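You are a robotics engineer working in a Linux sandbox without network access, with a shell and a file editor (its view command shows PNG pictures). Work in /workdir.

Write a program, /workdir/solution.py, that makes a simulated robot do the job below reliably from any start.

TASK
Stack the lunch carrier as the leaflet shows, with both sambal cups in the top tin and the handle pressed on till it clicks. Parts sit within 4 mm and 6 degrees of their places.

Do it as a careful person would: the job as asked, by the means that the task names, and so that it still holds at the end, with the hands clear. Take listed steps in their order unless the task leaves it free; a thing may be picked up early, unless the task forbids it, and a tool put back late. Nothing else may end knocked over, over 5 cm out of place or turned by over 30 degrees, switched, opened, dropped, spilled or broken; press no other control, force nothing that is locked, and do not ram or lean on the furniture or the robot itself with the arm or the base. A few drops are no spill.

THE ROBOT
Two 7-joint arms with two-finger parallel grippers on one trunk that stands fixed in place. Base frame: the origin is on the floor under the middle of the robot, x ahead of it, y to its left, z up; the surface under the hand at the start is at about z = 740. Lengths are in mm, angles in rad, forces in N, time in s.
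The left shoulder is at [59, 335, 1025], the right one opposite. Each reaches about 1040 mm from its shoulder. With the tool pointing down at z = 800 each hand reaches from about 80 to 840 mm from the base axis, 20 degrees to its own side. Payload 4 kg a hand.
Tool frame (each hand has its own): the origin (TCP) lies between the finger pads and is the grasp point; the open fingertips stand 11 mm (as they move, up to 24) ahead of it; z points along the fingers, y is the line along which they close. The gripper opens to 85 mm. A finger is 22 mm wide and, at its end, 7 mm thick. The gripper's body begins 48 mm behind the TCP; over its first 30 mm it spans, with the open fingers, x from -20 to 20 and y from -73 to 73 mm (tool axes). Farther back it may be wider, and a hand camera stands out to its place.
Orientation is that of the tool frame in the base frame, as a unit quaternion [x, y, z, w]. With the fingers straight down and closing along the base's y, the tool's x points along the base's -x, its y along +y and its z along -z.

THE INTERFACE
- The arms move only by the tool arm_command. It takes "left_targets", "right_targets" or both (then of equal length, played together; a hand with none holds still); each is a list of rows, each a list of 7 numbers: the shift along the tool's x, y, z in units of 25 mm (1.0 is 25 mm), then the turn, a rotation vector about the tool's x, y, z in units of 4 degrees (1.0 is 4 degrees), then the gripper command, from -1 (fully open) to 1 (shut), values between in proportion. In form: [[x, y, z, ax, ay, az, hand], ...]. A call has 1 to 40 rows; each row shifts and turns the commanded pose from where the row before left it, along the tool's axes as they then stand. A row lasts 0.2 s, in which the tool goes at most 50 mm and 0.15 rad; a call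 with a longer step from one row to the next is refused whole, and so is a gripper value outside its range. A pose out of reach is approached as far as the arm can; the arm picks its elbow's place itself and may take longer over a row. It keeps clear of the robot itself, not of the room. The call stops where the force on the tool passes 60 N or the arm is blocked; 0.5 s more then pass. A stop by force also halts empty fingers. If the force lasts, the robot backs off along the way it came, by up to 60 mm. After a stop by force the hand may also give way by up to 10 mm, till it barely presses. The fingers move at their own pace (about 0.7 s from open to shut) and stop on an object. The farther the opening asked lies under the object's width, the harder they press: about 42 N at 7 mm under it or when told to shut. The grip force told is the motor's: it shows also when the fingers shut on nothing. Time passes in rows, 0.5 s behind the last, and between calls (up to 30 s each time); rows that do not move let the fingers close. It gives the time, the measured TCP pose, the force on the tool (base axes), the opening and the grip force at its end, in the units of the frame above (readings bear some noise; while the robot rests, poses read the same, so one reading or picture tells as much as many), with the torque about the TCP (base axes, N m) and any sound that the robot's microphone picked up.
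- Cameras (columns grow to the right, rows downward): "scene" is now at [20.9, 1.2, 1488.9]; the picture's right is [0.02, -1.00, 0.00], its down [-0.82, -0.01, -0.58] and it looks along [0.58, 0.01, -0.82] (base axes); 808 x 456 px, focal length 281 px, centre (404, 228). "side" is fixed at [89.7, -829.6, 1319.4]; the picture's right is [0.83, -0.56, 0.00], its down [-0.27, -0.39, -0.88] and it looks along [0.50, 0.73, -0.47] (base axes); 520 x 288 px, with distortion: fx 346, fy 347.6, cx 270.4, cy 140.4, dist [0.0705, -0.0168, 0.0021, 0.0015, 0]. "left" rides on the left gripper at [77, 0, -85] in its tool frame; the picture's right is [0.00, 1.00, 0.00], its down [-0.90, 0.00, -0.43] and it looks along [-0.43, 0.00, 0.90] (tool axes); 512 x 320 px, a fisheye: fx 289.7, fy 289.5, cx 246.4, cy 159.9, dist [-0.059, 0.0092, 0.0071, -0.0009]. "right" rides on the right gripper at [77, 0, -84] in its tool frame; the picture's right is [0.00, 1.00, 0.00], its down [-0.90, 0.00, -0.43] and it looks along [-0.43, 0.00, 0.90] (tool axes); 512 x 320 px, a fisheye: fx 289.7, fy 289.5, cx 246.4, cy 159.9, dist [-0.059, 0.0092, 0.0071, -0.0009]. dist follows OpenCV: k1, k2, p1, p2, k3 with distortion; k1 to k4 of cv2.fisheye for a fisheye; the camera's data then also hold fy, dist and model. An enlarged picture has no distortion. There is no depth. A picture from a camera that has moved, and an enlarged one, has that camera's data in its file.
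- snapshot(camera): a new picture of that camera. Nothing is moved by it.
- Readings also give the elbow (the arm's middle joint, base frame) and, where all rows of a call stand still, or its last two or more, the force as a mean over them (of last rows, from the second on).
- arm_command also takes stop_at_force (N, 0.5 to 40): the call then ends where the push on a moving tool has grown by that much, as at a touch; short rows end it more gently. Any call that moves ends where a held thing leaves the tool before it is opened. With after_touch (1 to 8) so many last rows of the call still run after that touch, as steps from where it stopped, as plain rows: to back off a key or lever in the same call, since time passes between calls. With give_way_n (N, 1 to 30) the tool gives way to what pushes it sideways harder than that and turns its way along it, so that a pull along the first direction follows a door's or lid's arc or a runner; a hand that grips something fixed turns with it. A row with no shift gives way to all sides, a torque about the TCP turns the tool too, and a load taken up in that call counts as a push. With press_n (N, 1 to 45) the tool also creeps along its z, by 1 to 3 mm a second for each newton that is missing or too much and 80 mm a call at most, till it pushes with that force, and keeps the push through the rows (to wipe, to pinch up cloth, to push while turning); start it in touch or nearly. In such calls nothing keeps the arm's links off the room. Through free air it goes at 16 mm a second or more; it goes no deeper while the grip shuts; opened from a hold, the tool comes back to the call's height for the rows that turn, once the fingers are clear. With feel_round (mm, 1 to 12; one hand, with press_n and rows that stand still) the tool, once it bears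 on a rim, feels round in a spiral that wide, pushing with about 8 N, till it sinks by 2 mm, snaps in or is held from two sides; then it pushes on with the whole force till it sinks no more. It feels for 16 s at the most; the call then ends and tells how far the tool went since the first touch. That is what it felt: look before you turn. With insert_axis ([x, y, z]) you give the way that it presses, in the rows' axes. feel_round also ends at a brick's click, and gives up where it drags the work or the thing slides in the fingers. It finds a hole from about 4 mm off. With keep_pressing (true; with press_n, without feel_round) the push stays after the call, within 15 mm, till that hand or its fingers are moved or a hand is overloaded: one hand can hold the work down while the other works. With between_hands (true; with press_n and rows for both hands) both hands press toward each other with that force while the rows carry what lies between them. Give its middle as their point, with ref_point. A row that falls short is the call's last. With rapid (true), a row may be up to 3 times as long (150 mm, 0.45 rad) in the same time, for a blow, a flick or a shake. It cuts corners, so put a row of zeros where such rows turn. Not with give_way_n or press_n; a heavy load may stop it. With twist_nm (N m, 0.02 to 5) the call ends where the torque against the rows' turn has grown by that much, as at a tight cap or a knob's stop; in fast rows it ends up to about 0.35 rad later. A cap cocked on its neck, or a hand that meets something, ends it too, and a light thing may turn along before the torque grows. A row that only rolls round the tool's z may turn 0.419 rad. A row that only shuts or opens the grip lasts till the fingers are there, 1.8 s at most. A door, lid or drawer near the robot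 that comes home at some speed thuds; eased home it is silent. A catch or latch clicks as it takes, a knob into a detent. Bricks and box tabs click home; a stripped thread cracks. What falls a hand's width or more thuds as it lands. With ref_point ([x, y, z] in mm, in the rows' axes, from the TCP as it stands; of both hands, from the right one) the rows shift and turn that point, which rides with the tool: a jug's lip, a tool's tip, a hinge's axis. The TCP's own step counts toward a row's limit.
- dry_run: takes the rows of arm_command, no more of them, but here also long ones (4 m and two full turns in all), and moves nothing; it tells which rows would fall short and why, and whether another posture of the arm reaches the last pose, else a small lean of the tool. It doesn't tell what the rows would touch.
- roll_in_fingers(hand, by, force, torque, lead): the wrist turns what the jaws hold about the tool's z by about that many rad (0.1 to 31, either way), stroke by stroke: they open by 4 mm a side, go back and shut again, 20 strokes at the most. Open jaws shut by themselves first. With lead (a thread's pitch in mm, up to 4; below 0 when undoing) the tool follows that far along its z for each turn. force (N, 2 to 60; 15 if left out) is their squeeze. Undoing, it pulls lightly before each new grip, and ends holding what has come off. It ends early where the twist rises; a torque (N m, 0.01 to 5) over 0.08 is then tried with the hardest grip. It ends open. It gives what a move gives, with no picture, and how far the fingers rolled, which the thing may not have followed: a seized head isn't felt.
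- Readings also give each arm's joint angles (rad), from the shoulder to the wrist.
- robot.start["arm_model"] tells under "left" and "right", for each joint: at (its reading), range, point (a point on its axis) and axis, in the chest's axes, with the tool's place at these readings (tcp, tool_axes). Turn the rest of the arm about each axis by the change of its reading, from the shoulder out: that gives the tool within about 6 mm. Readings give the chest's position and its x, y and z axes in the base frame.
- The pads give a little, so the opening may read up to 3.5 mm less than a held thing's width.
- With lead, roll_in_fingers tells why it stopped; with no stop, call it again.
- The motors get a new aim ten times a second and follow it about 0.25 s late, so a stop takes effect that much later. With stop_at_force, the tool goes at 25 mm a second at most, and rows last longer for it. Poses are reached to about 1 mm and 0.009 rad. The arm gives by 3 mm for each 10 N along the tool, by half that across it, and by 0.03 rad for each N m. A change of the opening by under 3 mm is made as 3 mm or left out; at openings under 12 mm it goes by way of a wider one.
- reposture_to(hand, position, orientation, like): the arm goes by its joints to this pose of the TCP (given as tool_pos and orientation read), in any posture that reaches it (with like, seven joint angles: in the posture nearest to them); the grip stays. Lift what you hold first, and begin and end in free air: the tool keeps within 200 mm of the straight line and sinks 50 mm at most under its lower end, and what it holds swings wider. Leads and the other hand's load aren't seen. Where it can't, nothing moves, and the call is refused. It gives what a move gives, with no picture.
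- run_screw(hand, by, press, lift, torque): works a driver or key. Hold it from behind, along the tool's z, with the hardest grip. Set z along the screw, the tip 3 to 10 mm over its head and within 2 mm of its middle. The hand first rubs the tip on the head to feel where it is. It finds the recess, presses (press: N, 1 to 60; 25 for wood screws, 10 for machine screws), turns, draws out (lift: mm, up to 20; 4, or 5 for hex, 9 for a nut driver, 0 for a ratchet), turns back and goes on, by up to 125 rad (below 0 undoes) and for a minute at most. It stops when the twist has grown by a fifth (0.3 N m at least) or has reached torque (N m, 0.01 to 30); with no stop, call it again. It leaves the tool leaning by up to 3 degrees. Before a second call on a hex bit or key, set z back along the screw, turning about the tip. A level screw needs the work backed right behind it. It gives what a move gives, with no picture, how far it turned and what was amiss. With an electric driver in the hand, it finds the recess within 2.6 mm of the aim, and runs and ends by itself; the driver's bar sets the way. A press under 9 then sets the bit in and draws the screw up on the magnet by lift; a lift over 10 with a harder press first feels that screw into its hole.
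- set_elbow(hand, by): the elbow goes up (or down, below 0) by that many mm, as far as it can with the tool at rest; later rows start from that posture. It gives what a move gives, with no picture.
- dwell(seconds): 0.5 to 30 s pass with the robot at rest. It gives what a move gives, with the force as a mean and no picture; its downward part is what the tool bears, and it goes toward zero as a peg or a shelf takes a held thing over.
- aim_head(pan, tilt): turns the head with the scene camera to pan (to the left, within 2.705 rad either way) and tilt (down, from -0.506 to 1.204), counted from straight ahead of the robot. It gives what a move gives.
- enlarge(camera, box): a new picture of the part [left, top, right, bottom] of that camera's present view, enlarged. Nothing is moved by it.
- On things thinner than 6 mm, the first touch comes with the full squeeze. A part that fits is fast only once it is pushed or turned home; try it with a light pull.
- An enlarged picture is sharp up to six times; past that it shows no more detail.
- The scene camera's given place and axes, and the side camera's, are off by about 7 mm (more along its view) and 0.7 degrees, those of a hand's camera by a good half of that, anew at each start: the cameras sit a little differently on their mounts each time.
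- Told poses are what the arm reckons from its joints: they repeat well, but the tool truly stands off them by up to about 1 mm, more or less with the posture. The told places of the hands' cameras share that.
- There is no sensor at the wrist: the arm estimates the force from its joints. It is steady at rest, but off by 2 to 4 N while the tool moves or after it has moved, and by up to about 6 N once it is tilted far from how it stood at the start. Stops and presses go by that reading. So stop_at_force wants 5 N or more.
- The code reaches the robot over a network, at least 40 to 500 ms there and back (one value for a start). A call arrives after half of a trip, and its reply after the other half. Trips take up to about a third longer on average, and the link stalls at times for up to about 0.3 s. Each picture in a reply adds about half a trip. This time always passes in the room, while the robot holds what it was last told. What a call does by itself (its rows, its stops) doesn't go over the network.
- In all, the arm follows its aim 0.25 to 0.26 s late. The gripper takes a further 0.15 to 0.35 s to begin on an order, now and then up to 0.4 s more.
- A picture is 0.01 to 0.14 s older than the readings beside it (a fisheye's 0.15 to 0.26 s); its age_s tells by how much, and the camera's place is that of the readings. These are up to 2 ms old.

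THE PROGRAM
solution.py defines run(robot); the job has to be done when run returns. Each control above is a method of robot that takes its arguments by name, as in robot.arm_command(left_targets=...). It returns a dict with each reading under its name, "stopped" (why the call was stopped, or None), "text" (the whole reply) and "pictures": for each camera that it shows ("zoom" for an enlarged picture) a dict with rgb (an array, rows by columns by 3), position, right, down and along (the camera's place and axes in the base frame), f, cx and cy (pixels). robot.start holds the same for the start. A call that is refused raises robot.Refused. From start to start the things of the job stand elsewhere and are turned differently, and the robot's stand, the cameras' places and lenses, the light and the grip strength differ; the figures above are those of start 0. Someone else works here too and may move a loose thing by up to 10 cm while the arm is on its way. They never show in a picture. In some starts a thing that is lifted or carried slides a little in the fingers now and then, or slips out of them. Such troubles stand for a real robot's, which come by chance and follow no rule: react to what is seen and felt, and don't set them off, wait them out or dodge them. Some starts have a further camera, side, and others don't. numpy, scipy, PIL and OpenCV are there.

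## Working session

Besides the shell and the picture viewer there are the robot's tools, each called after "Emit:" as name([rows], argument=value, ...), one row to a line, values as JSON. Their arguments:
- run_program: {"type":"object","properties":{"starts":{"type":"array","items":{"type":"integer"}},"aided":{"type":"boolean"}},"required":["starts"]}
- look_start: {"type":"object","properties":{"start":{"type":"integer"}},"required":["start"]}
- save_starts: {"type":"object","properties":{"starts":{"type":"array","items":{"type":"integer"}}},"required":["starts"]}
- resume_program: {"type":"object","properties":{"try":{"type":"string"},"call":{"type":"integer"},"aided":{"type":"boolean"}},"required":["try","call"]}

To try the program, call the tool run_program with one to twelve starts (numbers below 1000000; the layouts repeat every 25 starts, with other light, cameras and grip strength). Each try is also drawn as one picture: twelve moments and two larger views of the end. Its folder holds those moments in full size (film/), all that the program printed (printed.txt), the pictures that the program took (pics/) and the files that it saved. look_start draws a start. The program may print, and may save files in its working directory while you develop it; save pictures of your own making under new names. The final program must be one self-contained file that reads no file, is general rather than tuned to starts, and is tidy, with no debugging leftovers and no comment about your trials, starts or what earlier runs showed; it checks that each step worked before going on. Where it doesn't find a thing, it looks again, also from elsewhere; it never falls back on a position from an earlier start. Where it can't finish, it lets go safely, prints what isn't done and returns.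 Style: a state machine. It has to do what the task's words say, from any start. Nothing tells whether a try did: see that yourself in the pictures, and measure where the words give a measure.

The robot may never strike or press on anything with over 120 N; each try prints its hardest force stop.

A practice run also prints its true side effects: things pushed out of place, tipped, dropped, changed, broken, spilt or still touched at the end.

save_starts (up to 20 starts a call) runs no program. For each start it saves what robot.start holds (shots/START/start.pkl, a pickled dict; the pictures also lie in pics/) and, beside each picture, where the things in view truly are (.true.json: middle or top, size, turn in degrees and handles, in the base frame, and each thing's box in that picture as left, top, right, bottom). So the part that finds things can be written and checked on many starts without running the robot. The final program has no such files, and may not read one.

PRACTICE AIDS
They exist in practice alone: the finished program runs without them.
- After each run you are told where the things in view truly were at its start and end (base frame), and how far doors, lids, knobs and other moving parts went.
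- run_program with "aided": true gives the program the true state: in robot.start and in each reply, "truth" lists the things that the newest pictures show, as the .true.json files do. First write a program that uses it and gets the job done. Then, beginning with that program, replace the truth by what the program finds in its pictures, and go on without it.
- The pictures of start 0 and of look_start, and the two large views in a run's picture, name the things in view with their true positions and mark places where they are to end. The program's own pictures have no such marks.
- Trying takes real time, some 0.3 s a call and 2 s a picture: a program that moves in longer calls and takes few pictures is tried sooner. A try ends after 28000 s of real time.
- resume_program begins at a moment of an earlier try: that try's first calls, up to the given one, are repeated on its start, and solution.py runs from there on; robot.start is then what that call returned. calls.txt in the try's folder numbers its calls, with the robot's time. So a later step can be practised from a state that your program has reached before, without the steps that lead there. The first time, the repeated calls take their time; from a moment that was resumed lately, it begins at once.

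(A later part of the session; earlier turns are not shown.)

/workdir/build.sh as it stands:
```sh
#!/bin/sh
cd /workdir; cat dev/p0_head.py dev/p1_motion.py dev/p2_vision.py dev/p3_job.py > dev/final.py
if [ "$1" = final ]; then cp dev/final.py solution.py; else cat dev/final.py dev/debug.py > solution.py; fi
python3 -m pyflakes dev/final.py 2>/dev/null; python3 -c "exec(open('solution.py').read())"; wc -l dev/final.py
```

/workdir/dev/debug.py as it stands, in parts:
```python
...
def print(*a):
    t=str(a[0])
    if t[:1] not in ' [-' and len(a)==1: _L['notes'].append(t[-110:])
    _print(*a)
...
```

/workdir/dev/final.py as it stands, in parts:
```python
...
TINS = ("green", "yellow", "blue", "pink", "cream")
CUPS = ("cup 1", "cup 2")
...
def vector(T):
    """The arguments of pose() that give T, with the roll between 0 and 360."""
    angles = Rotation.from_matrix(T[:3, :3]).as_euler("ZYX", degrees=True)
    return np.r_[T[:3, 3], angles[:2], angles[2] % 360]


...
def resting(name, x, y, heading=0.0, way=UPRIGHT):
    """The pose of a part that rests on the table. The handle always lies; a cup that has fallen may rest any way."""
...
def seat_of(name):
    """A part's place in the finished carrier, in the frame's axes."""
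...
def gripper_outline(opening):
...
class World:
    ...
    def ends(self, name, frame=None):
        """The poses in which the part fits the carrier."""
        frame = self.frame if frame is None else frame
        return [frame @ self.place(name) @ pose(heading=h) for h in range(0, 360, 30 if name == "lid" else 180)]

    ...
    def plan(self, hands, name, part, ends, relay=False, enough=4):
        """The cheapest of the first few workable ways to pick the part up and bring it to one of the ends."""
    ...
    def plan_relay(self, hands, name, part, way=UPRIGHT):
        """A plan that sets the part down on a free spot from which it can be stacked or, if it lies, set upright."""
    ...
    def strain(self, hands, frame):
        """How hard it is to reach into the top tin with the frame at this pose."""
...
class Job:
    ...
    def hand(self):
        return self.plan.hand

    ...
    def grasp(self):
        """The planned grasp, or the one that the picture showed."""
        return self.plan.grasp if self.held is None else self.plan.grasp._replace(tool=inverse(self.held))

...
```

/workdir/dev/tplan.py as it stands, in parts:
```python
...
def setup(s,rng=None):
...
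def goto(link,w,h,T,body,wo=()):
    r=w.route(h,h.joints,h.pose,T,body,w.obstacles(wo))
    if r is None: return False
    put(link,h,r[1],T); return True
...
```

View /workdir/view/a.png

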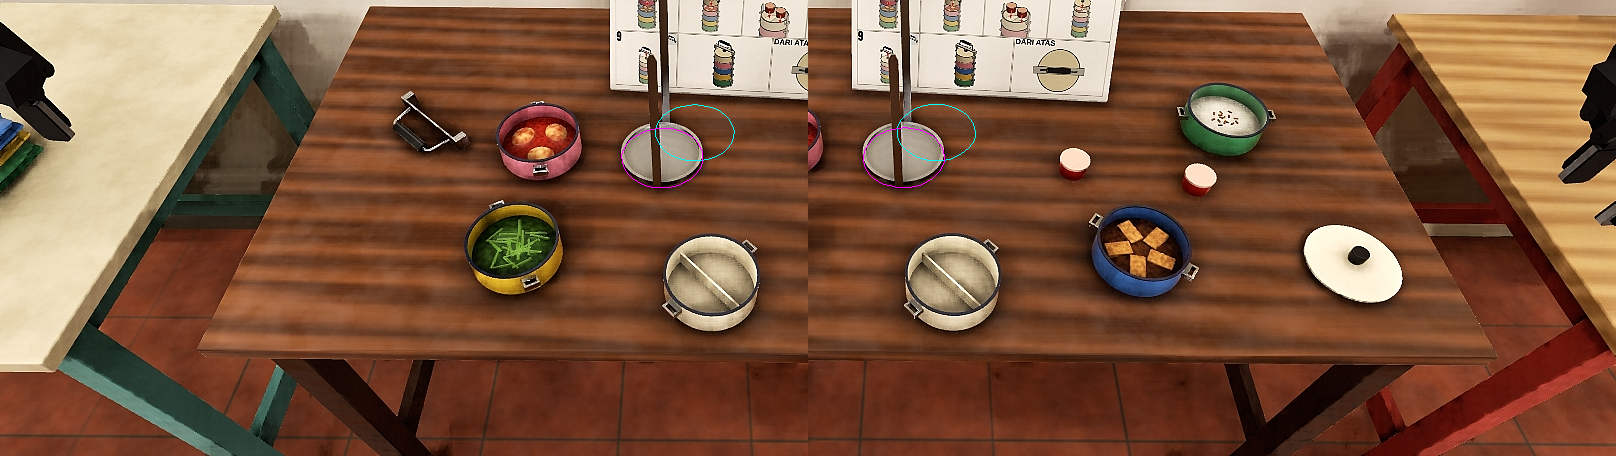

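```bash
cd /workdir && ./build.sh final && mkdir -p bak/c9 && cp dev/p*.py bak/c9/ && cp solution.py bak/final_c9.py && md5sum solution.py && awk 'length>120' solution.py | wc -l; grep -n "EXPERIMENT\|DEV ONLY\|truth\|open(" solution.py; diff bak/final_c8.py solution.py | grep -c '^[<>]'; diff bak/final_c8.py solution.py | grep '^>' | cut -c3- | sed -n '1,400p' | head -170
```

```text
1999 dev/final.py
d4980983661686b917b167976436436a  solution.py
0
202
import copy
    """The robot together with its latest readings, and whether a click has been heard."""
        self.clicked = False
        self.clicked |= "snap" in str(reply.get("heard"))
    "frame": np.vstack([ring(BASE_R, 0, 24), ring(30, 0, 5), corners((-LUG_END, LUG_END), (-10, 10), (0,))]),
HEADROOM = {"tin": -3, "cup": 4, "lid": -3, "handle": -3, "frame": 0}
# The strain, as World.strain gives it, beyond which the arms can't be counted on to reach into the top tin.
MOST_STRAIN = 1.8
    """Ways to hold a tin (by its wall), a cup (its sides), the lid (knob), the frame (an upright) or the handle."""
    elif kind == "frame":
        for end, heading, lean in itertools.product((-POST_X, POST_X), (90, -90), (25, 0, -20, -40, -55)):
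            tool = pose(end, 0, POST_TOP - 17, heading, lean, 180) @ pose(z=-13)
            result.append(Grasp(tool, 34, 0, 34, 3.2, True, (lean / 50) ** 2))
        middle = apply(part, [0, 0, {"handle": -24, "frame": POST_TOP}.get(name, 0)])
        step = 360 if kind in ("handle", "frame") else 180 if kind == "tin" or in_carrier else step
        for grasp, turn in itertools.product(grasps(name), range(0, 360, step)):
    def on_table(self, spots):
        """Which of these spots lie between places where parts have stood."""
        return Delaunay(self.known_table, qhull_options="QJ").find_simplex(spots) >= 0

        spots = spots[self.on_table(spots)]
    def room_round(self, frame):
        """How far the frame, at this pose, stands from the nearest other thing."""
        outline, obstacles = apply(frame, UNDERSIDES["frame"]), self.obstacles(("frame",))
        return (np.linalg.norm(outline[:, None, :2] - obstacles[:, :2], axis=-1) - obstacles[:, 2]).min()

        """The frame's pose, or one a little nearer or turned, if it stands almost out of reach."""
        best, least = self.frame, self.strain(hands, self.frame) - 0.8
            if self.room_round(frame) > 18 and strain < least:
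    def can_fill(self, hands, frame):
        """Whether the arms could stack all the loose parts in the empty frame, if it stood at this pose."""
        future = copy.deepcopy(self)
        future.frame = frame
        for name in ORDER:
            if name in future.loose and not future.next_move(hands, name):
                return False
            future.loose.pop(name, None)
            future.stacked[name] = seat_of(name)
            if name == TINS[0]:
                future.frame = future.handier_frame(hands)
                if future.strain(hands, future.frame) > MOST_STRAIN:
                    return False
        return True

    def plan_fetch(self, hands):
        """A plan that lifts the empty frame to a free place nearby, where the arms can fill it."""
        options, tried = [], []
        for x, y, turn in corners(range(-140, 141, 20), range(-140, 141, 20), (0, 25, -25)):
            frame, shift = pose(x, y) @ self.frame @ pose(heading=turn), np.hypot(x, y)
            room = self.room_round(frame)
            if shift <= 140 and room > 15 and self.on_table(frame[:2, 3]):
                options.append((self.strain(hands, frame) + shift / 60 + abs(turn) / 60 - min(room, 50) / 40, frame))
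        for _, frame in sorted(options, key=lambda option: option[0]):
            if len(tried) < 6 and all(gap(frame, other)[0] > 35 for other in tried):
                tried.append(frame)
                plan = self.plan(hands, "frame", self.frame, [frame], relay=True)
                if plan and self.can_fill(hands, frame):
                    return plan
        return None

        self.resists = False                # whether the handle has withstood a light pull
        print("Not done: " + ", ".join(left) if left else "The lunch carrier is stacked and its handle is fast.")
    @property
    def fast(self):
        """Whether the part in work is the handle, and fast: the whole carrier would come up with it."""
        return self.kind == "handle" and (self.link.clicked or self.resists)

    def is_shut(self):
        return self.plan is not None and self.hand.opening == self.plan.grasp.squeeze

    def shut_on(self, pick):
        """Goes gently to the pose of a grasp and shuts the fingers."""
        hand = self.hand
        hand.move(backed(pick), 12)
        if hand.feel(pick, 7) and gap(hand.pose, pick)[0] > 4:
            raise Setback("the fingers touched something on their way to it")
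        hand.grip(self.plan.grasp.squeeze)
        if not self.still_holds():
            raise Setback(f"the fingers shut to {hand.width:.0f} mm")

            world.known_table.append(T[:2, 3])
            plan = (self.tries["carry"] == 1 and not self.frame_is_amiss()
                    and world.plan_held(self.hand, name, self.grasp, world.ends(name)))
        if self.frame_is_amiss():
            self.picks["frame"] += 1
            if plan := world.plan_fetch(self.hands):
                self.plan = plan
                return self.take_frame
    def frame_is_amiss(self):
        """Whether the frame is empty and should be moved, as it stands out of reach or in a part's way."""
        world = self.world
        empty = not world.stacked and not any(map(world.on_carrier, world.loose.values()))
        return empty and self.picks["frame"] < 4 and not world.can_fill(self.hands, world.frame)

        hand = self.hand
        self.shut_on(self.pick_pose())
        self.link.clicked = self.resists = False
        if self.kind in ("tin", "handle") and self.world.on_carrier(self.part):
            return self.straighten if self.kind == "tin" else self.tug
    def tug(self):
        """Pulls lightly at a handle that sits on the carrier. If it is fast, it is pressed again and never lifted."""
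        hand, rest = self.hand, self.hand.pose
        self.resists = hand.feel(raised(rest, 24), 7, 2)
        if not self.resists:
            self.measure_held([self.view_held()])
            return self.carry
        hand.move(rest, 2)
        if min(max(gap(end, self.part)) for end in self.world.ends(self.name)) > 8:
            self.let_go()
            raise Setback("it is wedged on the carrier")
        return self.press

        if self.fast:
            return self.press
        if self.fast:
            return self.press
        if frame is not self.world.frame:
        hand, rest, depth = self.hand, self.hand.pose, 9
            last, pressed = self.link.clicked, raised(rest, -depth)
            if self.link.clicked:
        if kind == "handle" and not self.fast:
    # ------------------------------------------------------------ states: moving the empty frame

    def take_frame(self):
        """Sees that the frame still stands as it was measured, and grips one of its uprights."""
        hand, world, grasp = self.hand, self.world, self.plan.grasp
        hand.opening, self.frame_measured = grasp.opening, False
        self.go(hand, world.look_pose(hand, "frame", world.frame, world.frame @ grasp.tool))
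        view = hand.view(apply(world.frame, corners((-POST_X, POST_X), (0,), (POST_TOP - 30, POST_TOP))))
        found = self.fit_tips([view], world.frame, (3, 3, 0, 0, 0, 0))
        if found.support < 0.5:
            raise Setback("the carrier is not where it was last seen")
        self.go(hand, backed(found.pose @ grasp.tool))
        self.shut_on(found.pose @ grasp.tool)
        return self.move_frame

    def move_frame(self):
        """Carries the frame low to its new place and sets it down; there it is measured anew."""
        hand, world, grasp, end = self.hand, self.world, self.plan.grasp, self.plan.end
        way = world.route(hand, hand.joints, hand.pose, raised(end, 15) @ grasp.tool, world.carried("frame", grasp),
                          world.obstacles(("frame",)), tight=True)
        if not way:
            raise Setback(f"no way for the {hand.side} arm with the frame")
        hand.travel(way[0], 12)
        hand.feel(raised(end, -2) @ grasp.tool, 6, 2.5)
        if not self.still_holds():
            raise Setback("the frame left the fingers")
        world.frame = self.anchor = end
        self.let_go()
        return self.survey

        """Opens fingers that have shut on nothing or on a fast handle, and looks at everything anew."""
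        if self.held is not None and self.still_holds() and not self.fast:
        elif self.is_shut():
        if self.held is not None and self.still_holds() and not self.fast:
            self.plan = self.way_to_table()
            self.go(self.hand, self.world.hover(self.name, self.plan.end, True) @ self.grasp.tool)
            self.lower(raised(self.plan.end, -2), 6)
        if self.is_shut():
```

Emit:
run_program(starts=[1036,1037,1038,1039,1040,1041])

```text
start 1036: the program ran to its end; ended at 861 s after 321 calls; force stops 0; side effects: none; picture: runs/038_start1036/film.png
truly, at the start (base frame, mm): lunch carrier frame middle [620.0, -22.0, 863.0], turned -114.0 degrees; green lunch tin middle [700.0, -210.0, 763.0], turned -83.0 degrees; yellow lunch tin middle [568.0, 454.0, 763.0], turned -131.0 degrees; blue lunch tin middle [484.0, -230.0, 763.0], turned -170.0 degrees; pink lunch tin middle [685.0, 196.0, 763.0], turned 80.0 degrees; cream lunch tin middle [512.0, 255.0, 763.0], turned 77.0 degrees; sambal cup middle [779.0, -375.0, 753.0], turned 130.0 degrees; sambal cup middle [618.0, -533.0, 753.0], turned 109.0 degrees; lunch carrier lid middle [552.0, -409.0, 756.0], turned -73.0 degrees; lunch carrier handle middle [802.0, 410.0, 749.0], turned 79.0 degrees
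truly, at the end (base frame, mm): lunch carrier frame middle [620.0, -22.0, 863.0], turned -114.0 degrees; green lunch tin middle [620.0, -21.0, 767.0], turned -113.0 degrees; yellow lunch tin middle [619.0, -22.0, 809.0], turned -114.0 degrees; blue lunch tin middle [620.0, -22.0, 851.0], turned 67.0 degrees; pink lunch tin middle [620.0, -23.0, 893.0], turned 67.0 degrees; cream lunch tin middle [620.0, -22.0, 935.0], turned 66.0 degrees; sambal cup middle [608.0, -50.0, 932.0], turned -90.0 degrees; sambal cup middle [631.0, 2.0, 932.0], turned 86.0 degrees; lunch carrier lid middle [620.0, -23.0, 968.0], turned 172.0 degrees; lunch carrier handle middle [620.0, -22.0, 1003.0], turned 66.0 degrees
cup 2, carry: the right arm was stopped in row 13 (right hand): the held thing left the tool; the commanded pose is now the measured one
The lunch carrier is stacked and its handle is fast.

start 1037: the program ran to its end; ended at 773 s after 344 calls; force stops 0; side effects: none; picture: runs/038_start1037/film.png
truly, at the start (base frame, mm): lunch carrier frame middle [498.0, 73.0, 863.0], turned -3.0 degrees; green lunch tin middle [685.0, -126.0, 763.0], turned 179.0 degrees; yellow lunch tin middle [492.0, 444.0, 763.0], turned 174.0 degrees; blue lunch tin middle [495.0, -94.0, 763.0], turned 3.0 degrees; pink lunch tin middle [707.0, 248.0, 763.0], turned -166.0 degrees; cream lunch tin middle [439.0, 273.0, 763.0], turned -27.0 degrees; sambal cup middle [592.0, -477.0, 753.0], turned 26.0 degrees; sambal cup middle [828.0, -438.0, 753.0], turned -32.0 degrees; lunch carrier lid middle [515.0, -329.0, 756.0], turned -169.0 degrees; lunch carrier handle middle [753.0, 459.0, 749.0], turned -132.0 degrees
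truly, at the end (base frame, mm): lunch carrier frame middle [498.0, 73.0, 863.0], turned -4.0 degrees; green lunch tin middle [499.0, 73.0, 767.0], turned 176.0 degrees; yellow lunch tin middle [499.0, 72.0, 809.0], turned 176.0 degrees; blue lunch tin middle [499.0, 73.0, 851.0], turned -4.0 degrees; pink lunch tin middle [499.0, 73.0, 893.0], turned 175.0 degrees; cream lunch tin middle [498.0, 72.0, 935.0], turned -4.0 degrees; sambal cup middle [525.0, 70.0, 932.0], turned 112.0 degrees; sambal cup middle [470.0, 74.0, 932.0], turned 71.0 degrees; lunch carrier lid middle [499.0, 72.0, 968.0], turned 96.0 degrees; lunch carrier handle middle [498.0, 73.0, 1003.0], turned -4.0 degrees
blue, carry: the right arm was stopped in row 5 (right hand): the held thing left the tool; the commanded pose is now the measured one
pink, look: it is not where it was last seen
handle, align: the carrier is not where it was last seen
The lunch carrier is stacked and its handle is fast.

start 1038: the program ran to its end; ended at 633 s after 275 calls; force stops 0; side effects: none; picture: runs/038_start1038/film.png
truly, at the start (base frame, mm): lunch carrier frame middle [635.0, -85.0, 863.0], turned 163.0 degrees; green lunch tin middle [673.0, -288.0, 763.0], turned 93.0 degrees; yellow lunch tin middle [476.0, 275.0, 763.0], turned -97.0 degrees; blue lunch tin middle [438.0, -258.0, 763.0], turned 2.0 degrees; pink lunch tin middle [645.0, 159.0, 763.0], turned -86.0 degrees; cream lunch tin middle [399.0, 30.0, 763.0], turned 134.0 degrees; sambal cup middle [803.0, -404.0, 753.0], turned 9.0 degrees; sambal cup middle [552.0, -238.0, 753.0], turned 90.0 degrees; lunch carrier lid middle [476.0, -464.0, 756.0], turned -80.0 degrees; lunch carrier handle middle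 [707.0, 375.0, 749.0], turned 99.0 degrees
truly, at the end (base frame, mm): lunch carrier frame middle [635.0, -84.0, 863.0], turned 162.0 degrees; green lunch tin middle [634.0, -85.0, 767.0], turned 162.0 degrees; yellow lunch tin middle [635.0, -85.0, 809.0], turned 162.0 degrees; blue lunch tin middle [635.0, -83.0, 851.0], turned 162.0 degrees; pink lunch tin middle [635.0, -85.0, 893.0], turned 162.0 degrees; cream lunch tin middle [636.0, -84.0, 935.0], turned 162.0 degrees; sambal cup middle [665.0, -91.0, 932.0], turned -9.0 degrees; sambal cup middle [607.0, -74.0, 932.0], turned 118.0 degrees; lunch carrier lid middle [635.0, -84.0, 968.0], turned -9.0 degrees; lunch carrier handle middle [635.0, -84.0, 1003.0], turned -18.0 degrees
pink, look: it is not where it was last seen
The lunch carrier is stacked and its handle is fast.

start 1039: the program ran to its end; ended at 746 s after 300 calls; force stops 0; side effects: none; picture: runs/038_start1039/film.png
truly, at the start (base frame, mm): lunch carrier frame middle [699.0, -90.0, 863.0], turned -2.0 degrees; green lunch tin middle [766.0, -456.0, 763.0], turned -92.0 degrees; yellow lunch tin middle [518.0, 228.0, 763.0], turned 28.0 degrees; blue lunch tin middle [518.0, -278.0, 763.0], turned -126.0 degrees; pink lunch tin middle [711.0, 223.0, 763.0], turned -170.0 degrees; cream lunch tin middle [468.0, -29.0, 763.0], turned -47.0 degrees; sambal cup middle [678.0, -214.0, 753.0], turned 28.0 degrees; sambal cup middle [649.0, -392.0, 753.0], turned 87.0 degrees; lunch carrier lid middle [513.0, -567.0, 756.0], turned -108.0 degrees; lunch carrier handle middle [751.0, 413.0, 749.0], turned -131.0 degrees
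truly, at the end (base frame, mm): lunch carrier frame middle [720.0, -75.0, 863.0], turned -3.0 degrees; green lunch tin middle [721.0, -74.0, 767.0], turned -3.0 degrees; yellow lunch tin middle [720.0, -75.0, 809.0], turned -3.0 degrees; blue lunch tin middle [720.0, -74.0, 851.0], turned -3.0 degrees; pink lunch tin middle [721.0, -76.0, 893.0], turned 177.0 degrees; cream lunch tin middle [720.0, -74.0, 935.0], turned -2.0 degrees; sambal cup middle [750.0, -74.0, 932.0], turned 10.0 degrees; sambal cup middle [692.0, -73.0, 932.0], turned 84.0 degrees; lunch carrier lid middle [719.0, -74.0, 968.0], turned -22.0 degrees; lunch carrier handle middle [720.0, -75.0, 1003.0], turned -3.0 degrees
green, measure: the carrier is not where it was last seen
green, inspect: it sits 4.1 mm and 1 degrees off its place
The lunch carrier is stacked and its handle is fast.

start 1040: the program ran to its end; ended at 670 s after 294 calls; force stops 0; side effects: none; picture: runs/038_start1040/film.png
truly, at the start (base frame, mm): lunch carrier frame middle [655.0, 0.0, 863.0], turned 8.0 degrees; green lunch tin middle [693.0, -226.0, 763.0], turned -89.0 degrees; yellow lunch tin middle [477.0, 334.0, 763.0], turned 80.0 degrees; blue lunch tin middle [498.0, -204.0, 763.0], turned 71.0 degrees; pink lunch tin middle [689.0, 210.0, 763.0], turned 51.0 degrees; cream lunch tin middle [472.0, 88.0, 763.0], turned 90.0 degrees; sambal cup middle [759.0, -379.0, 753.0], turned -88.0 degrees; sambal cup middle [848.0, -504.0, 753.0], turned 18.0 degrees; lunch carrier lid middle [581.0, -496.0, 756.0], turned -51.0 degrees; lunch carrier handle middle [816.0, 406.0, 749.0], turned 34.0 degrees
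truly, at the end (base frame, mm): lunch carrier frame middle [655.0, 0.0, 863.0], turned 8.0 degrees; green lunch tin middle [656.0, 0.0, 767.0], turned 7.0 degrees; yellow lunch tin middle [656.0, -1.0, 809.0], turned 8.0 degrees; blue lunch tin middle [655.0, -1.0, 851.0], turned -172.0 degrees; pink lunch tin middle [655.0, 0.0, 893.0], turned 8.0 degrees; cream lunch tin middle [655.0, 0.0, 935.0], turned 8.0 degrees; sambal cup middle [628.0, -5.0, 932.0], turned -81.0 degrees; sambal cup middle [684.0, 3.0, 932.0], turned 28.0 degrees; lunch carrier lid middle [655.0, 0.0, 968.0], turned 46.0 degrees; lunch carrier handle middle [655.0, 0.0, 1003.0], turned 8.0 degrees
green, look: it is not where it was last seen
The lunch carrier is stacked and its handle is fast.

start 1041: the program ran to its end; ended at 623 s after 275 calls; force stops 0; side effects: none; picture: runs/038_start1041/film.png
truly, at the start (base frame, mm): lunch carrier frame middle [687.0, 76.0, 863.0], turned -112.0 degrees; green lunch tin middle [698.0, -137.0, 763.0], turned -5.0 degrees; yellow lunch tin middle [449.0, 499.0, 763.0], turned -111.0 degrees; blue lunch tin middle [517.0, -162.0, 763.0], turned 115.0 degrees; pink lunch tin middle [448.0, 55.0, 763.0], turned -106.0 degrees; cream lunch tin middle [503.0, 298.0, 763.0], turned 100.0 degrees; sambal cup middle [836.0, -363.0, 753.0], turned 180.0 degrees; sambal cup middle [512.0, -398.0, 753.0], turned 61.0 degrees; lunch carrier lid middle [619.0, -331.0, 756.0], turned -180.0 degrees; lunch carrier handle middle [717.0, 435.0, 749.0], turned -32.0 degrees
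truly, at the end (base frame, mm): lunch carrier frame middle [660.0, 94.0, 863.0], turned -111.0 degrees; green lunch tin middle [659.0, 95.0, 767.0], turned 69.0 degrees; yellow lunch tin middle [661.0, 93.0, 809.0], turned -111.0 degrees; blue lunch tin middle [660.0, 94.0, 851.0], turned 70.0 degrees; pink lunch tin middle [661.0, 94.0, 893.0], turned -111.0 degrees; cream lunch tin middle [660.0, 93.0, 935.0], turned 70.0 degrees; sambal cup middle [671.0, 121.0, 932.0], turned -114.0 degrees; sambal cup middle [650.0, 65.0, 932.0], turned -7.0 degrees; lunch carrier lid middle [660.0, 91.0, 968.0], turned -125.0 degrees; lunch carrier handle middle [660.0, 94.0, 1003.0], turned 70.0 degrees
The lunch carrier is stacked and its handle is fast.
```

```bash
cd /workdir && md5sum solution.py bak/final_c9.py
```

```text
d4980983661686b917b167976436436a  solution.py
d4980983661686b917b167976436436a  bak/final_c9.py
```

Emit:
run_program(starts=[1042,1043,1044,1045,1046,1047])

```text
start 1042: the program ran to its end; ended at 644 s after 289 calls; force stops 0; side effects: none; picture: runs/039_start1042/film.png
truly, at the start (base frame, mm): lunch carrier frame middle [654.0, -120.0, 863.0], turned 56.0 degrees; green lunch tin middle [619.0, -300.0, 763.0], turned -4.0 degrees; yellow lunch tin middle [500.0, 352.0, 763.0], turned 69.0 degrees; blue lunch tin middle [433.0, -220.0, 763.0], turned -55.0 degrees; pink lunch tin middle [670.0, 64.0, 763.0], turned 6.0 degrees; cream lunch tin middle [442.0, 101.0, 763.0], turned -147.0 degrees; sambal cup middle [606.0, -634.0, 753.0], turned 145.0 degrees; sambal cup middle [434.0, -518.0, 753.0], turned 150.0 degrees; lunch carrier lid middle [553.0, -466.0, 756.0], turned 86.0 degrees; lunch carrier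 handle middle [756.0, 268.0, 749.0], turned -124.0 degrees
truly, at the end (base frame, mm): lunch carrier frame middle [654.0, -120.0, 863.0], turned 56.0 degrees; green lunch tin middle [654.0, -120.0, 767.0], turned -124.0 degrees; yellow lunch tin middle [655.0, -120.0, 809.0], turned 55.0 degrees; blue lunch tin middle [654.0, -120.0, 851.0], turned -124.0 degrees; pink lunch tin middle [654.0, -121.0, 893.0], turned 56.0 degrees; cream lunch tin middle [654.0, -120.0, 935.0], turned 55.0 degrees; sambal cup middle [638.0, -144.0, 932.0], turned 155.0 degrees; sambal cup middle [670.0, -97.0, 932.0], turned 157.0 degrees; lunch carrier lid middle [653.0, -119.0, 968.0], turned -39.0 degrees; lunch carrier handle middle [654.0, -120.0, 1003.0], turned 56.0 degrees
handle, look: it is not where it was last seen
The lunch carrier is stacked and its handle is fast.

start 1043: the program ran to its end; ended at 710 s after 270 calls; force stops 0; side effects: none; picture: runs/039_start1043/film.png
truly, at the start (base frame, mm): lunch carrier frame middle [390.0, 194.0, 863.0], turned -11.0 degrees; green lunch tin middle [588.0, -247.0, 763.0], turned 169.0 degrees; yellow lunch tin middle [476.0, 420.0, 763.0], turned 83.0 degrees; blue lunch tin middle [393.0, -331.0, 763.0], turned 134.0 degrees; pink lunch tin middle [707.0, 306.0, 763.0], turned -93.0 degrees; cream lunch tin middle [432.0, -69.0, 763.0], turned 90.0 degrees; sambal cup middle [545.0, -373.0, 753.0], turned -180.0 degrees; sambal cup middle [686.0, -485.0, 753.0], turned -175.0 degrees; lunch carrier lid middle [430.0, -524.0, 756.0], turned -168.0 degrees; lunch carrier handle middle [600.0, 107.0, 749.0], turned -116.0 degrees; lunch carrier leaflet middle [827.0, -139.0, 873.0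], turned -88.0 degrees
truly, at the end (base frame, mm): lunch carrier frame middle [390.0, 191.0, 863.0], turned -11.0 degrees; green lunch tin middle [389.0, 190.0, 767.0], turned 169.0 degrees; yellow lunch tin middle [390.0, 191.0, 809.0], turned 169.0 degrees; blue lunch tin middle [390.0, 191.0, 851.0], turned -11.0 degrees; pink lunch tin middle [391.0, 190.0, 893.0], turned -11.0 degrees; cream lunch tin middle [390.0, 191.0, 935.0], turned 169.0 degrees; sambal cup middle [362.0, 196.0, 932.0], turned 169.0 degrees; sambal cup middle [418.0, 185.0, 932.0], turned 174.0 degrees; lunch carrier lid middle [390.0, 190.0, 968.0], turned -60.0 degrees; lunch carrier handle middle [390.0, 191.0, 1003.0], turned 169.0 degrees
handle, carry: no way for the right arm
The lunch carrier is stacked and its handle is fast.

start 1044: the program ran to its end; ended at 609 s after 227 calls; force stops 0; side effects: none; picture: runs/039_start1044/film.png
truly, at the start (base frame, mm): lunch carrier frame middle [710.0, 104.0, 863.0], turned -117.0 degrees; green lunch tin middle [663.0, -132.0, 763.0], turned 146.0 degrees; yellow lunch tin middle [543.0, 521.0, 763.0], turned -144.0 degrees; blue lunch tin middle [440.0, -46.0, 763.0], turned -10.0 degrees; pink lunch tin middle [707.0, 315.0, 763.0], turned 161.0 degrees; cream lunch tin middle [470.0, 193.0, 763.0], turned 46.0 degrees; sambal cup middle [561.0, -383.0, 753.0], turned 55.0 degrees; sambal cup middle [732.0, -400.0, 753.0], turned 99.0 degrees; lunch carrier lid middle [484.0, -203.0, 756.0], turned -172.0 degrees; lunch carrier handle middle [839.0, 506.0, 749.0], turned 87.0 degrees
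truly, at the end (base frame, mm): lunch carrier frame middle [683.0, 121.0, 863.0], turned -117.0 degrees; green lunch tin middle [682.0, 123.0, 767.0], turned -117.0 degrees; yellow lunch tin middle [683.0, 121.0, 809.0], turned -117.0 degrees; blue lunch tin middle [683.0, 121.0, 851.0], turned 63.0 degrees; pink lunch tin middle [684.0, 121.0, 893.0], turned -117.0 degrees; cream lunch tin middle [683.0, 120.0, 935.0], turned 63.0 degrees; sambal cup middle [697.0, 147.0, 932.0], turned 72.0 degrees; sambal cup middle [732.0, -400.0, 753.0], turned 99.0 degrees; lunch carrier lid middle [484.0, -203.0, 756.0], turned -172.0 degrees; lunch carrier handle middle [839.0, 506.0, 749.0], turned 87.0 degrees
cup 2, choose: no arm can bring it to the carrier
cup 2, choose: no arm can bring it to the carrier
cup 2, choose: no arm can bring it to the carrier
cup 2, choose: no arm can bring it to the carrier
cup 2, choose: no arm can bring it to the carrier
cup 2, choose: no arm can bring it to the carrier
cup 2, choose: no arm can bring it to the carrier
cup 2, choose: no arm can bring it to the carrier
cup 2, choose: no arm can bring it to the carrier
Not done: cup 2, lid, handle

start 1045: the program ran to its end; ended at 775 s after 338 calls; force stops 0; side effects: none; picture: runs/039_start1045/film.png
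truly, at the start (base frame, mm): lunch carrier frame middle [496.0, 14.0, 863.0], turned -101.0 degrees; green lunch tin middle [597.0, -216.0, 763.0], turned 3.0 degrees; yellow lunch tin middle [427.0, 427.0, 763.0], turned -177.0 degrees; blue lunch tin middle [406.0, -178.0, 763.0], turned 170.0 degrees; pink lunch tin middle [573.0, 217.0, 763.0], turned 60.0 degrees; cream lunch tin middle [400.0, 218.0, 763.0], turned -93.0 degrees; sambal cup middle [807.0, -255.0, 753.0], turned 42.0 degrees; sambal cup middle [654.0, -346.0, 753.0], turned -11.0 degrees; lunch carrier lid middle [403.0, -465.0, 756.0], turned 108.0 degrees; lunch carrier handle middle [644.0, 453.0, 749.0], turned 66.0 degrees; lunch carrier leaflet middle [810.0, 16.0, 873.0], turned -89.0 degrees
truly, at the end (base frame, mm): lunch carrier frame middle [495.0, 15.0, 863.0], turned -101.0 degrees; green lunch tin middle [496.0, 15.0, 767.0], turned 79.0 degrees; yellow lunch tin middle [494.0, 15.0, 809.0], turned -101.0 degrees; blue lunch tin middle [495.0, 14.0, 851.0], turned 79.0 degrees; pink lunch tin middle [495.0, 16.0, 893.0], turned 79.0 degrees; cream lunch tin middle [496.0, 15.0, 935.0], turned 79.0 degrees; sambal cup middle [501.0, 44.0, 932.0], turned 77.0 degrees; sambal cup middle [490.0, -13.0, 932.0], turned 23.0 degrees; lunch carrier lid middle [497.0, 15.0, 968.0], turned 28.0 degrees; lunch carrier handle middle [495.0, 15.0, 1003.0], turned 79.0 degrees
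lid, carry: the right arm was stopped in row 13 (right hand): the held thing left the tool; the commanded pose is now the measured one
lid, carry: the right arm was stopped in row 9 (right hand): the held thing left the tool; the commanded pose is now the measured one
lid, take: the right arm was stopped in row 7 (right hand): the held thing left the tool; the commanded pose is now the measured one
lid, carry: the right arm was stopped in row 4 (right hand): the held thing left the tool; the commanded pose is now the measured one
The lunch carrier is stacked and its handle is fast.

start 1046: the program ran to its end; ended at 609 s after 278 calls; force stops 0; side effects: none; picture: runs/039_start1046/film.png
truly, at the start (base frame, mm): lunch carrier frame middle [463.0, 0.0, 863.0], turned 88.0 degrees; green lunch tin middle [649.0, -101.0, 763.0], turned 81.0 degrees; yellow lunch tin middle [444.0, 402.0, 763.0], turned 131.0 degrees; blue lunch tin middle [458.0, -233.0, 763.0], turned -87.0 degrees; pink lunch tin middle [774.0, 319.0, 763.0], turned 82.0 degrees; cream lunch tin middle [431.0, 192.0, 763.0], turned -146.0 degrees; sambal cup middle [614.0, -347.0, 753.0], turned 96.0 degrees; sambal cup middle [615.0, -439.0, 753.0], turned 100.0 degrees; lunch carrier lid middle [439.0, -465.0, 756.0], turned -84.0 degrees; lunch carrier handle middle [603.0, 310.0, 749.0], turned 102.0 degrees
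truly, at the end (base frame, mm): lunch carrier frame middle [462.0, -1.0, 863.0], turned 90.0 degrees; green lunch tin middle [462.0, -1.0, 767.0], turned 90.0 degrees; yellow lunch tin middle [462.0, 0.0, 809.0], turned 90.0 degrees; blue lunch tin middle [461.0, -1.0, 851.0], turned -90.0 degrees; pink lunch tin middle [462.0, -2.0, 893.0], turned 90.0 degrees; cream lunch tin middle [462.0, -1.0, 935.0], turned -89.0 degrees; sambal cup middle [461.0, 29.0, 932.0], turned 141.0 degrees; sambal cup middle [462.0, -30.0, 932.0], turned 151.0 degrees; lunch carrier lid middle [460.0, -1.0, 968.0], turned 48.0 degrees; lunch carrier handle middle [462.0, -1.0, 1003.0], turned 90.0 degrees
lid, carry: the right arm was stopped in row 18 (right hand): the held thing left the tool; the commanded pose is now the measured one
The lunch carrier is stacked and its handle is fast.

start 1047: the program ran to its end; ended at 697 s after 299 calls; force stops 0; side effects: none; picture: runs/039_start1047/film.png
truly, at the start (base frame, mm): lunch carrier frame middle [595.0, 72.0, 863.0], turned 174.0 degrees; green lunch tin middle [706.0, -111.0, 763.0], turned 103.0 degrees; yellow lunch tin middle [535.0, 464.0, 763.0], turned 30.0 degrees; blue lunch tin middle [522.0, -122.0, 763.0], turned -111.0 degrees; pink lunch tin middle [756.0, 392.0, 763.0], turned -1.0 degrees; cream lunch tin middle [487.0, 281.0, 763.0], turned -86.0 degrees; sambal cup middle [733.0, 146.0, 753.0], turned -89.0 degrees; sambal cup middle [718.0, -277.0, 753.0], turned -53.0 degrees; lunch carrier lid middle [576.0, -332.0, 756.0], turned -121.0 degrees; lunch carrier handle middle [790.0, 574.0, 749.0], turned -108.0 degrees
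truly, at the end (base frame, mm): lunch carrier frame middle [595.0, 72.0, 863.0], turned 174.0 degrees; green lunch tin middle [595.0, 72.0, 767.0], turned 174.0 degrees; yellow lunch tin middle [595.0, 73.0, 809.0], turned -7.0 degrees; blue lunch tin middle [596.0, 72.0, 851.0], turned 174.0 degrees; pink lunch tin middle [596.0, 72.0, 893.0], turned -7.0 degrees; cream lunch tin middle [596.0, 71.0, 935.0], turned 174.0 degrees; sambal cup middle [626.0, 68.0, 932.0], turned -90.0 degrees; sambal cup middle [568.0, 74.0, 932.0], turned -59.0 degrees; lunch carrier lid middle [597.0, 70.0, 968.0], turned 113.0 degrees; lunch carrier handle middle [595.0, 72.0, 1003.0], turned 174.0 degrees
pink, look: it is not where it was last seen
The lunch carrier is stacked and its handle is fast.
```

View /workdir/runs/039_start1044/film.png

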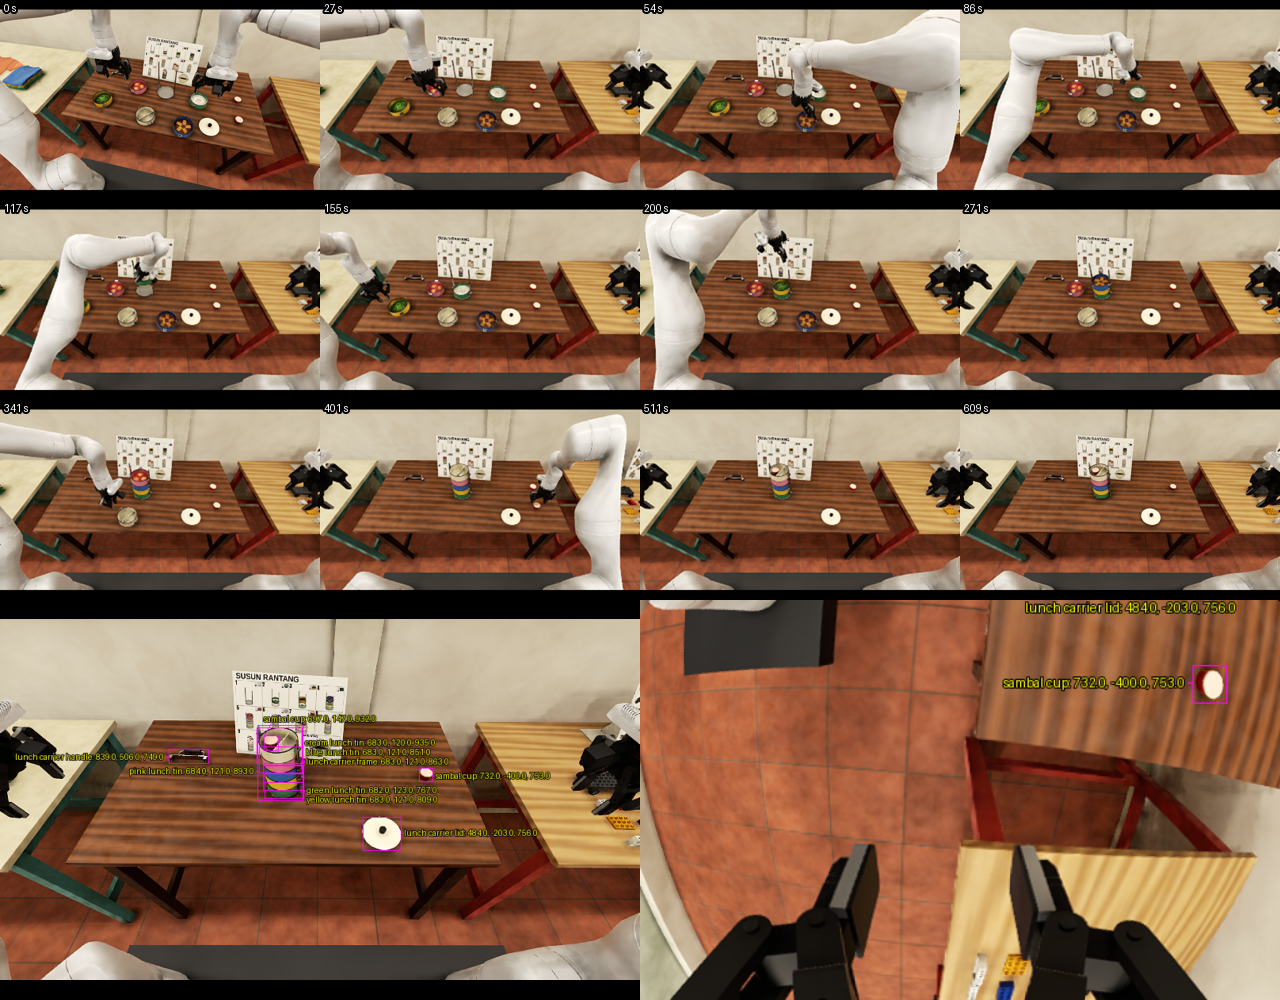

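```bash
cd /workdir; cat > dev/t48.py <<'E'
# offline: how often does a cup have no plan when poses are off by a few mm?
import sys
exec(open('dev/tplan.py').read().split("if __name__")[0])
link,hands,w=setup(19)
for h in hands: goto(link,w,h,h.home,gripper_outline(85)); h.home_joints=h.joints
for n in TINS: w.stacked[n]=seat_of(n); del w.loose[n]
rng=np.random.default_rng(0)
for k in range(10):
    w.frame=resting('frame',683+rng.normal()*2*(k>0),121+rng.normal()*2*(k>0),-117+rng.normal()*(k>0)+180*(k%2))
    out=[]
    for n in CUPS:
        p=w.plan(hands,n,w.loose[n],w.ends(n)); r=None
        if not p: r=w.plan_relay(hands,n,w.loose[n])
        q=p or r
        out.append(None if not q else ('relay' if r else 'direct',q.hand.side,round(float(q.cost),1),float(vector(q.grasp.tool)[4].round()),q.end[:2,3].round().tolist()))
    print(vector(w.frame)[[0,1,3]].round(1),round(w.strain(hands,w.frame),2),out,flush=True)
E
python3 dev/t48.py
```

```text
[ 683.  121. -117.] 1.49 [None, ('relay', 'right', 0.4, -10.0, [470.0, 0.0])]
[683.2 119.9  63.4] 1.52 [('relay', 'right', 0.1, 0.0, [470.0, 0.0]), None]
[ 685.6  122.9 -117.7] 1.54 [None, ('relay', 'right', 0.4, -10.0, [470.0, 0.0])]
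[680.5 119.8  63. ] 1.44 [('direct', 'right', 4.2, -27.0, [694.0, 146.0]), ('relay', 'right', 0.4, -10.0, [490.0, 0.0])]
[ 678.3  120.6 -118.2] 1.36 [('relay', 'right', 0.1, 0.0, [470.0, 0.0]), ('direct', 'right', 3.8, -27.0, [692.0, 146.0])]
[681.5 119.9  62.7] 1.46 [('relay', 'right', 0.1, 0.0, [470.0, 0.0]), ('relay', 'right', 0.4, -10.0, [490.0, 0.0])]
[ 683.8  123.1 -117.1] 1.49 [None, ('relay', 'right', 0.4, -10.0, [470.0, 0.0])]
[685.7 119.7  63.4] 1.59 [('relay', 'right', 0.1, 0.0, [470.0, 0.0]), None]
[ 684.8  121.2 -117.7] 1.53 [None, ('relay', 'right', 0.4, -10.0, [470.0, 0.0])]
[681.2 120.1  63.2] 1.46 [('relay', 'right', 0.1, 0.0, [470.0, 0.0]), ('relay', 'right', 0.4, -10.0, [490.0, 0.0])]
```

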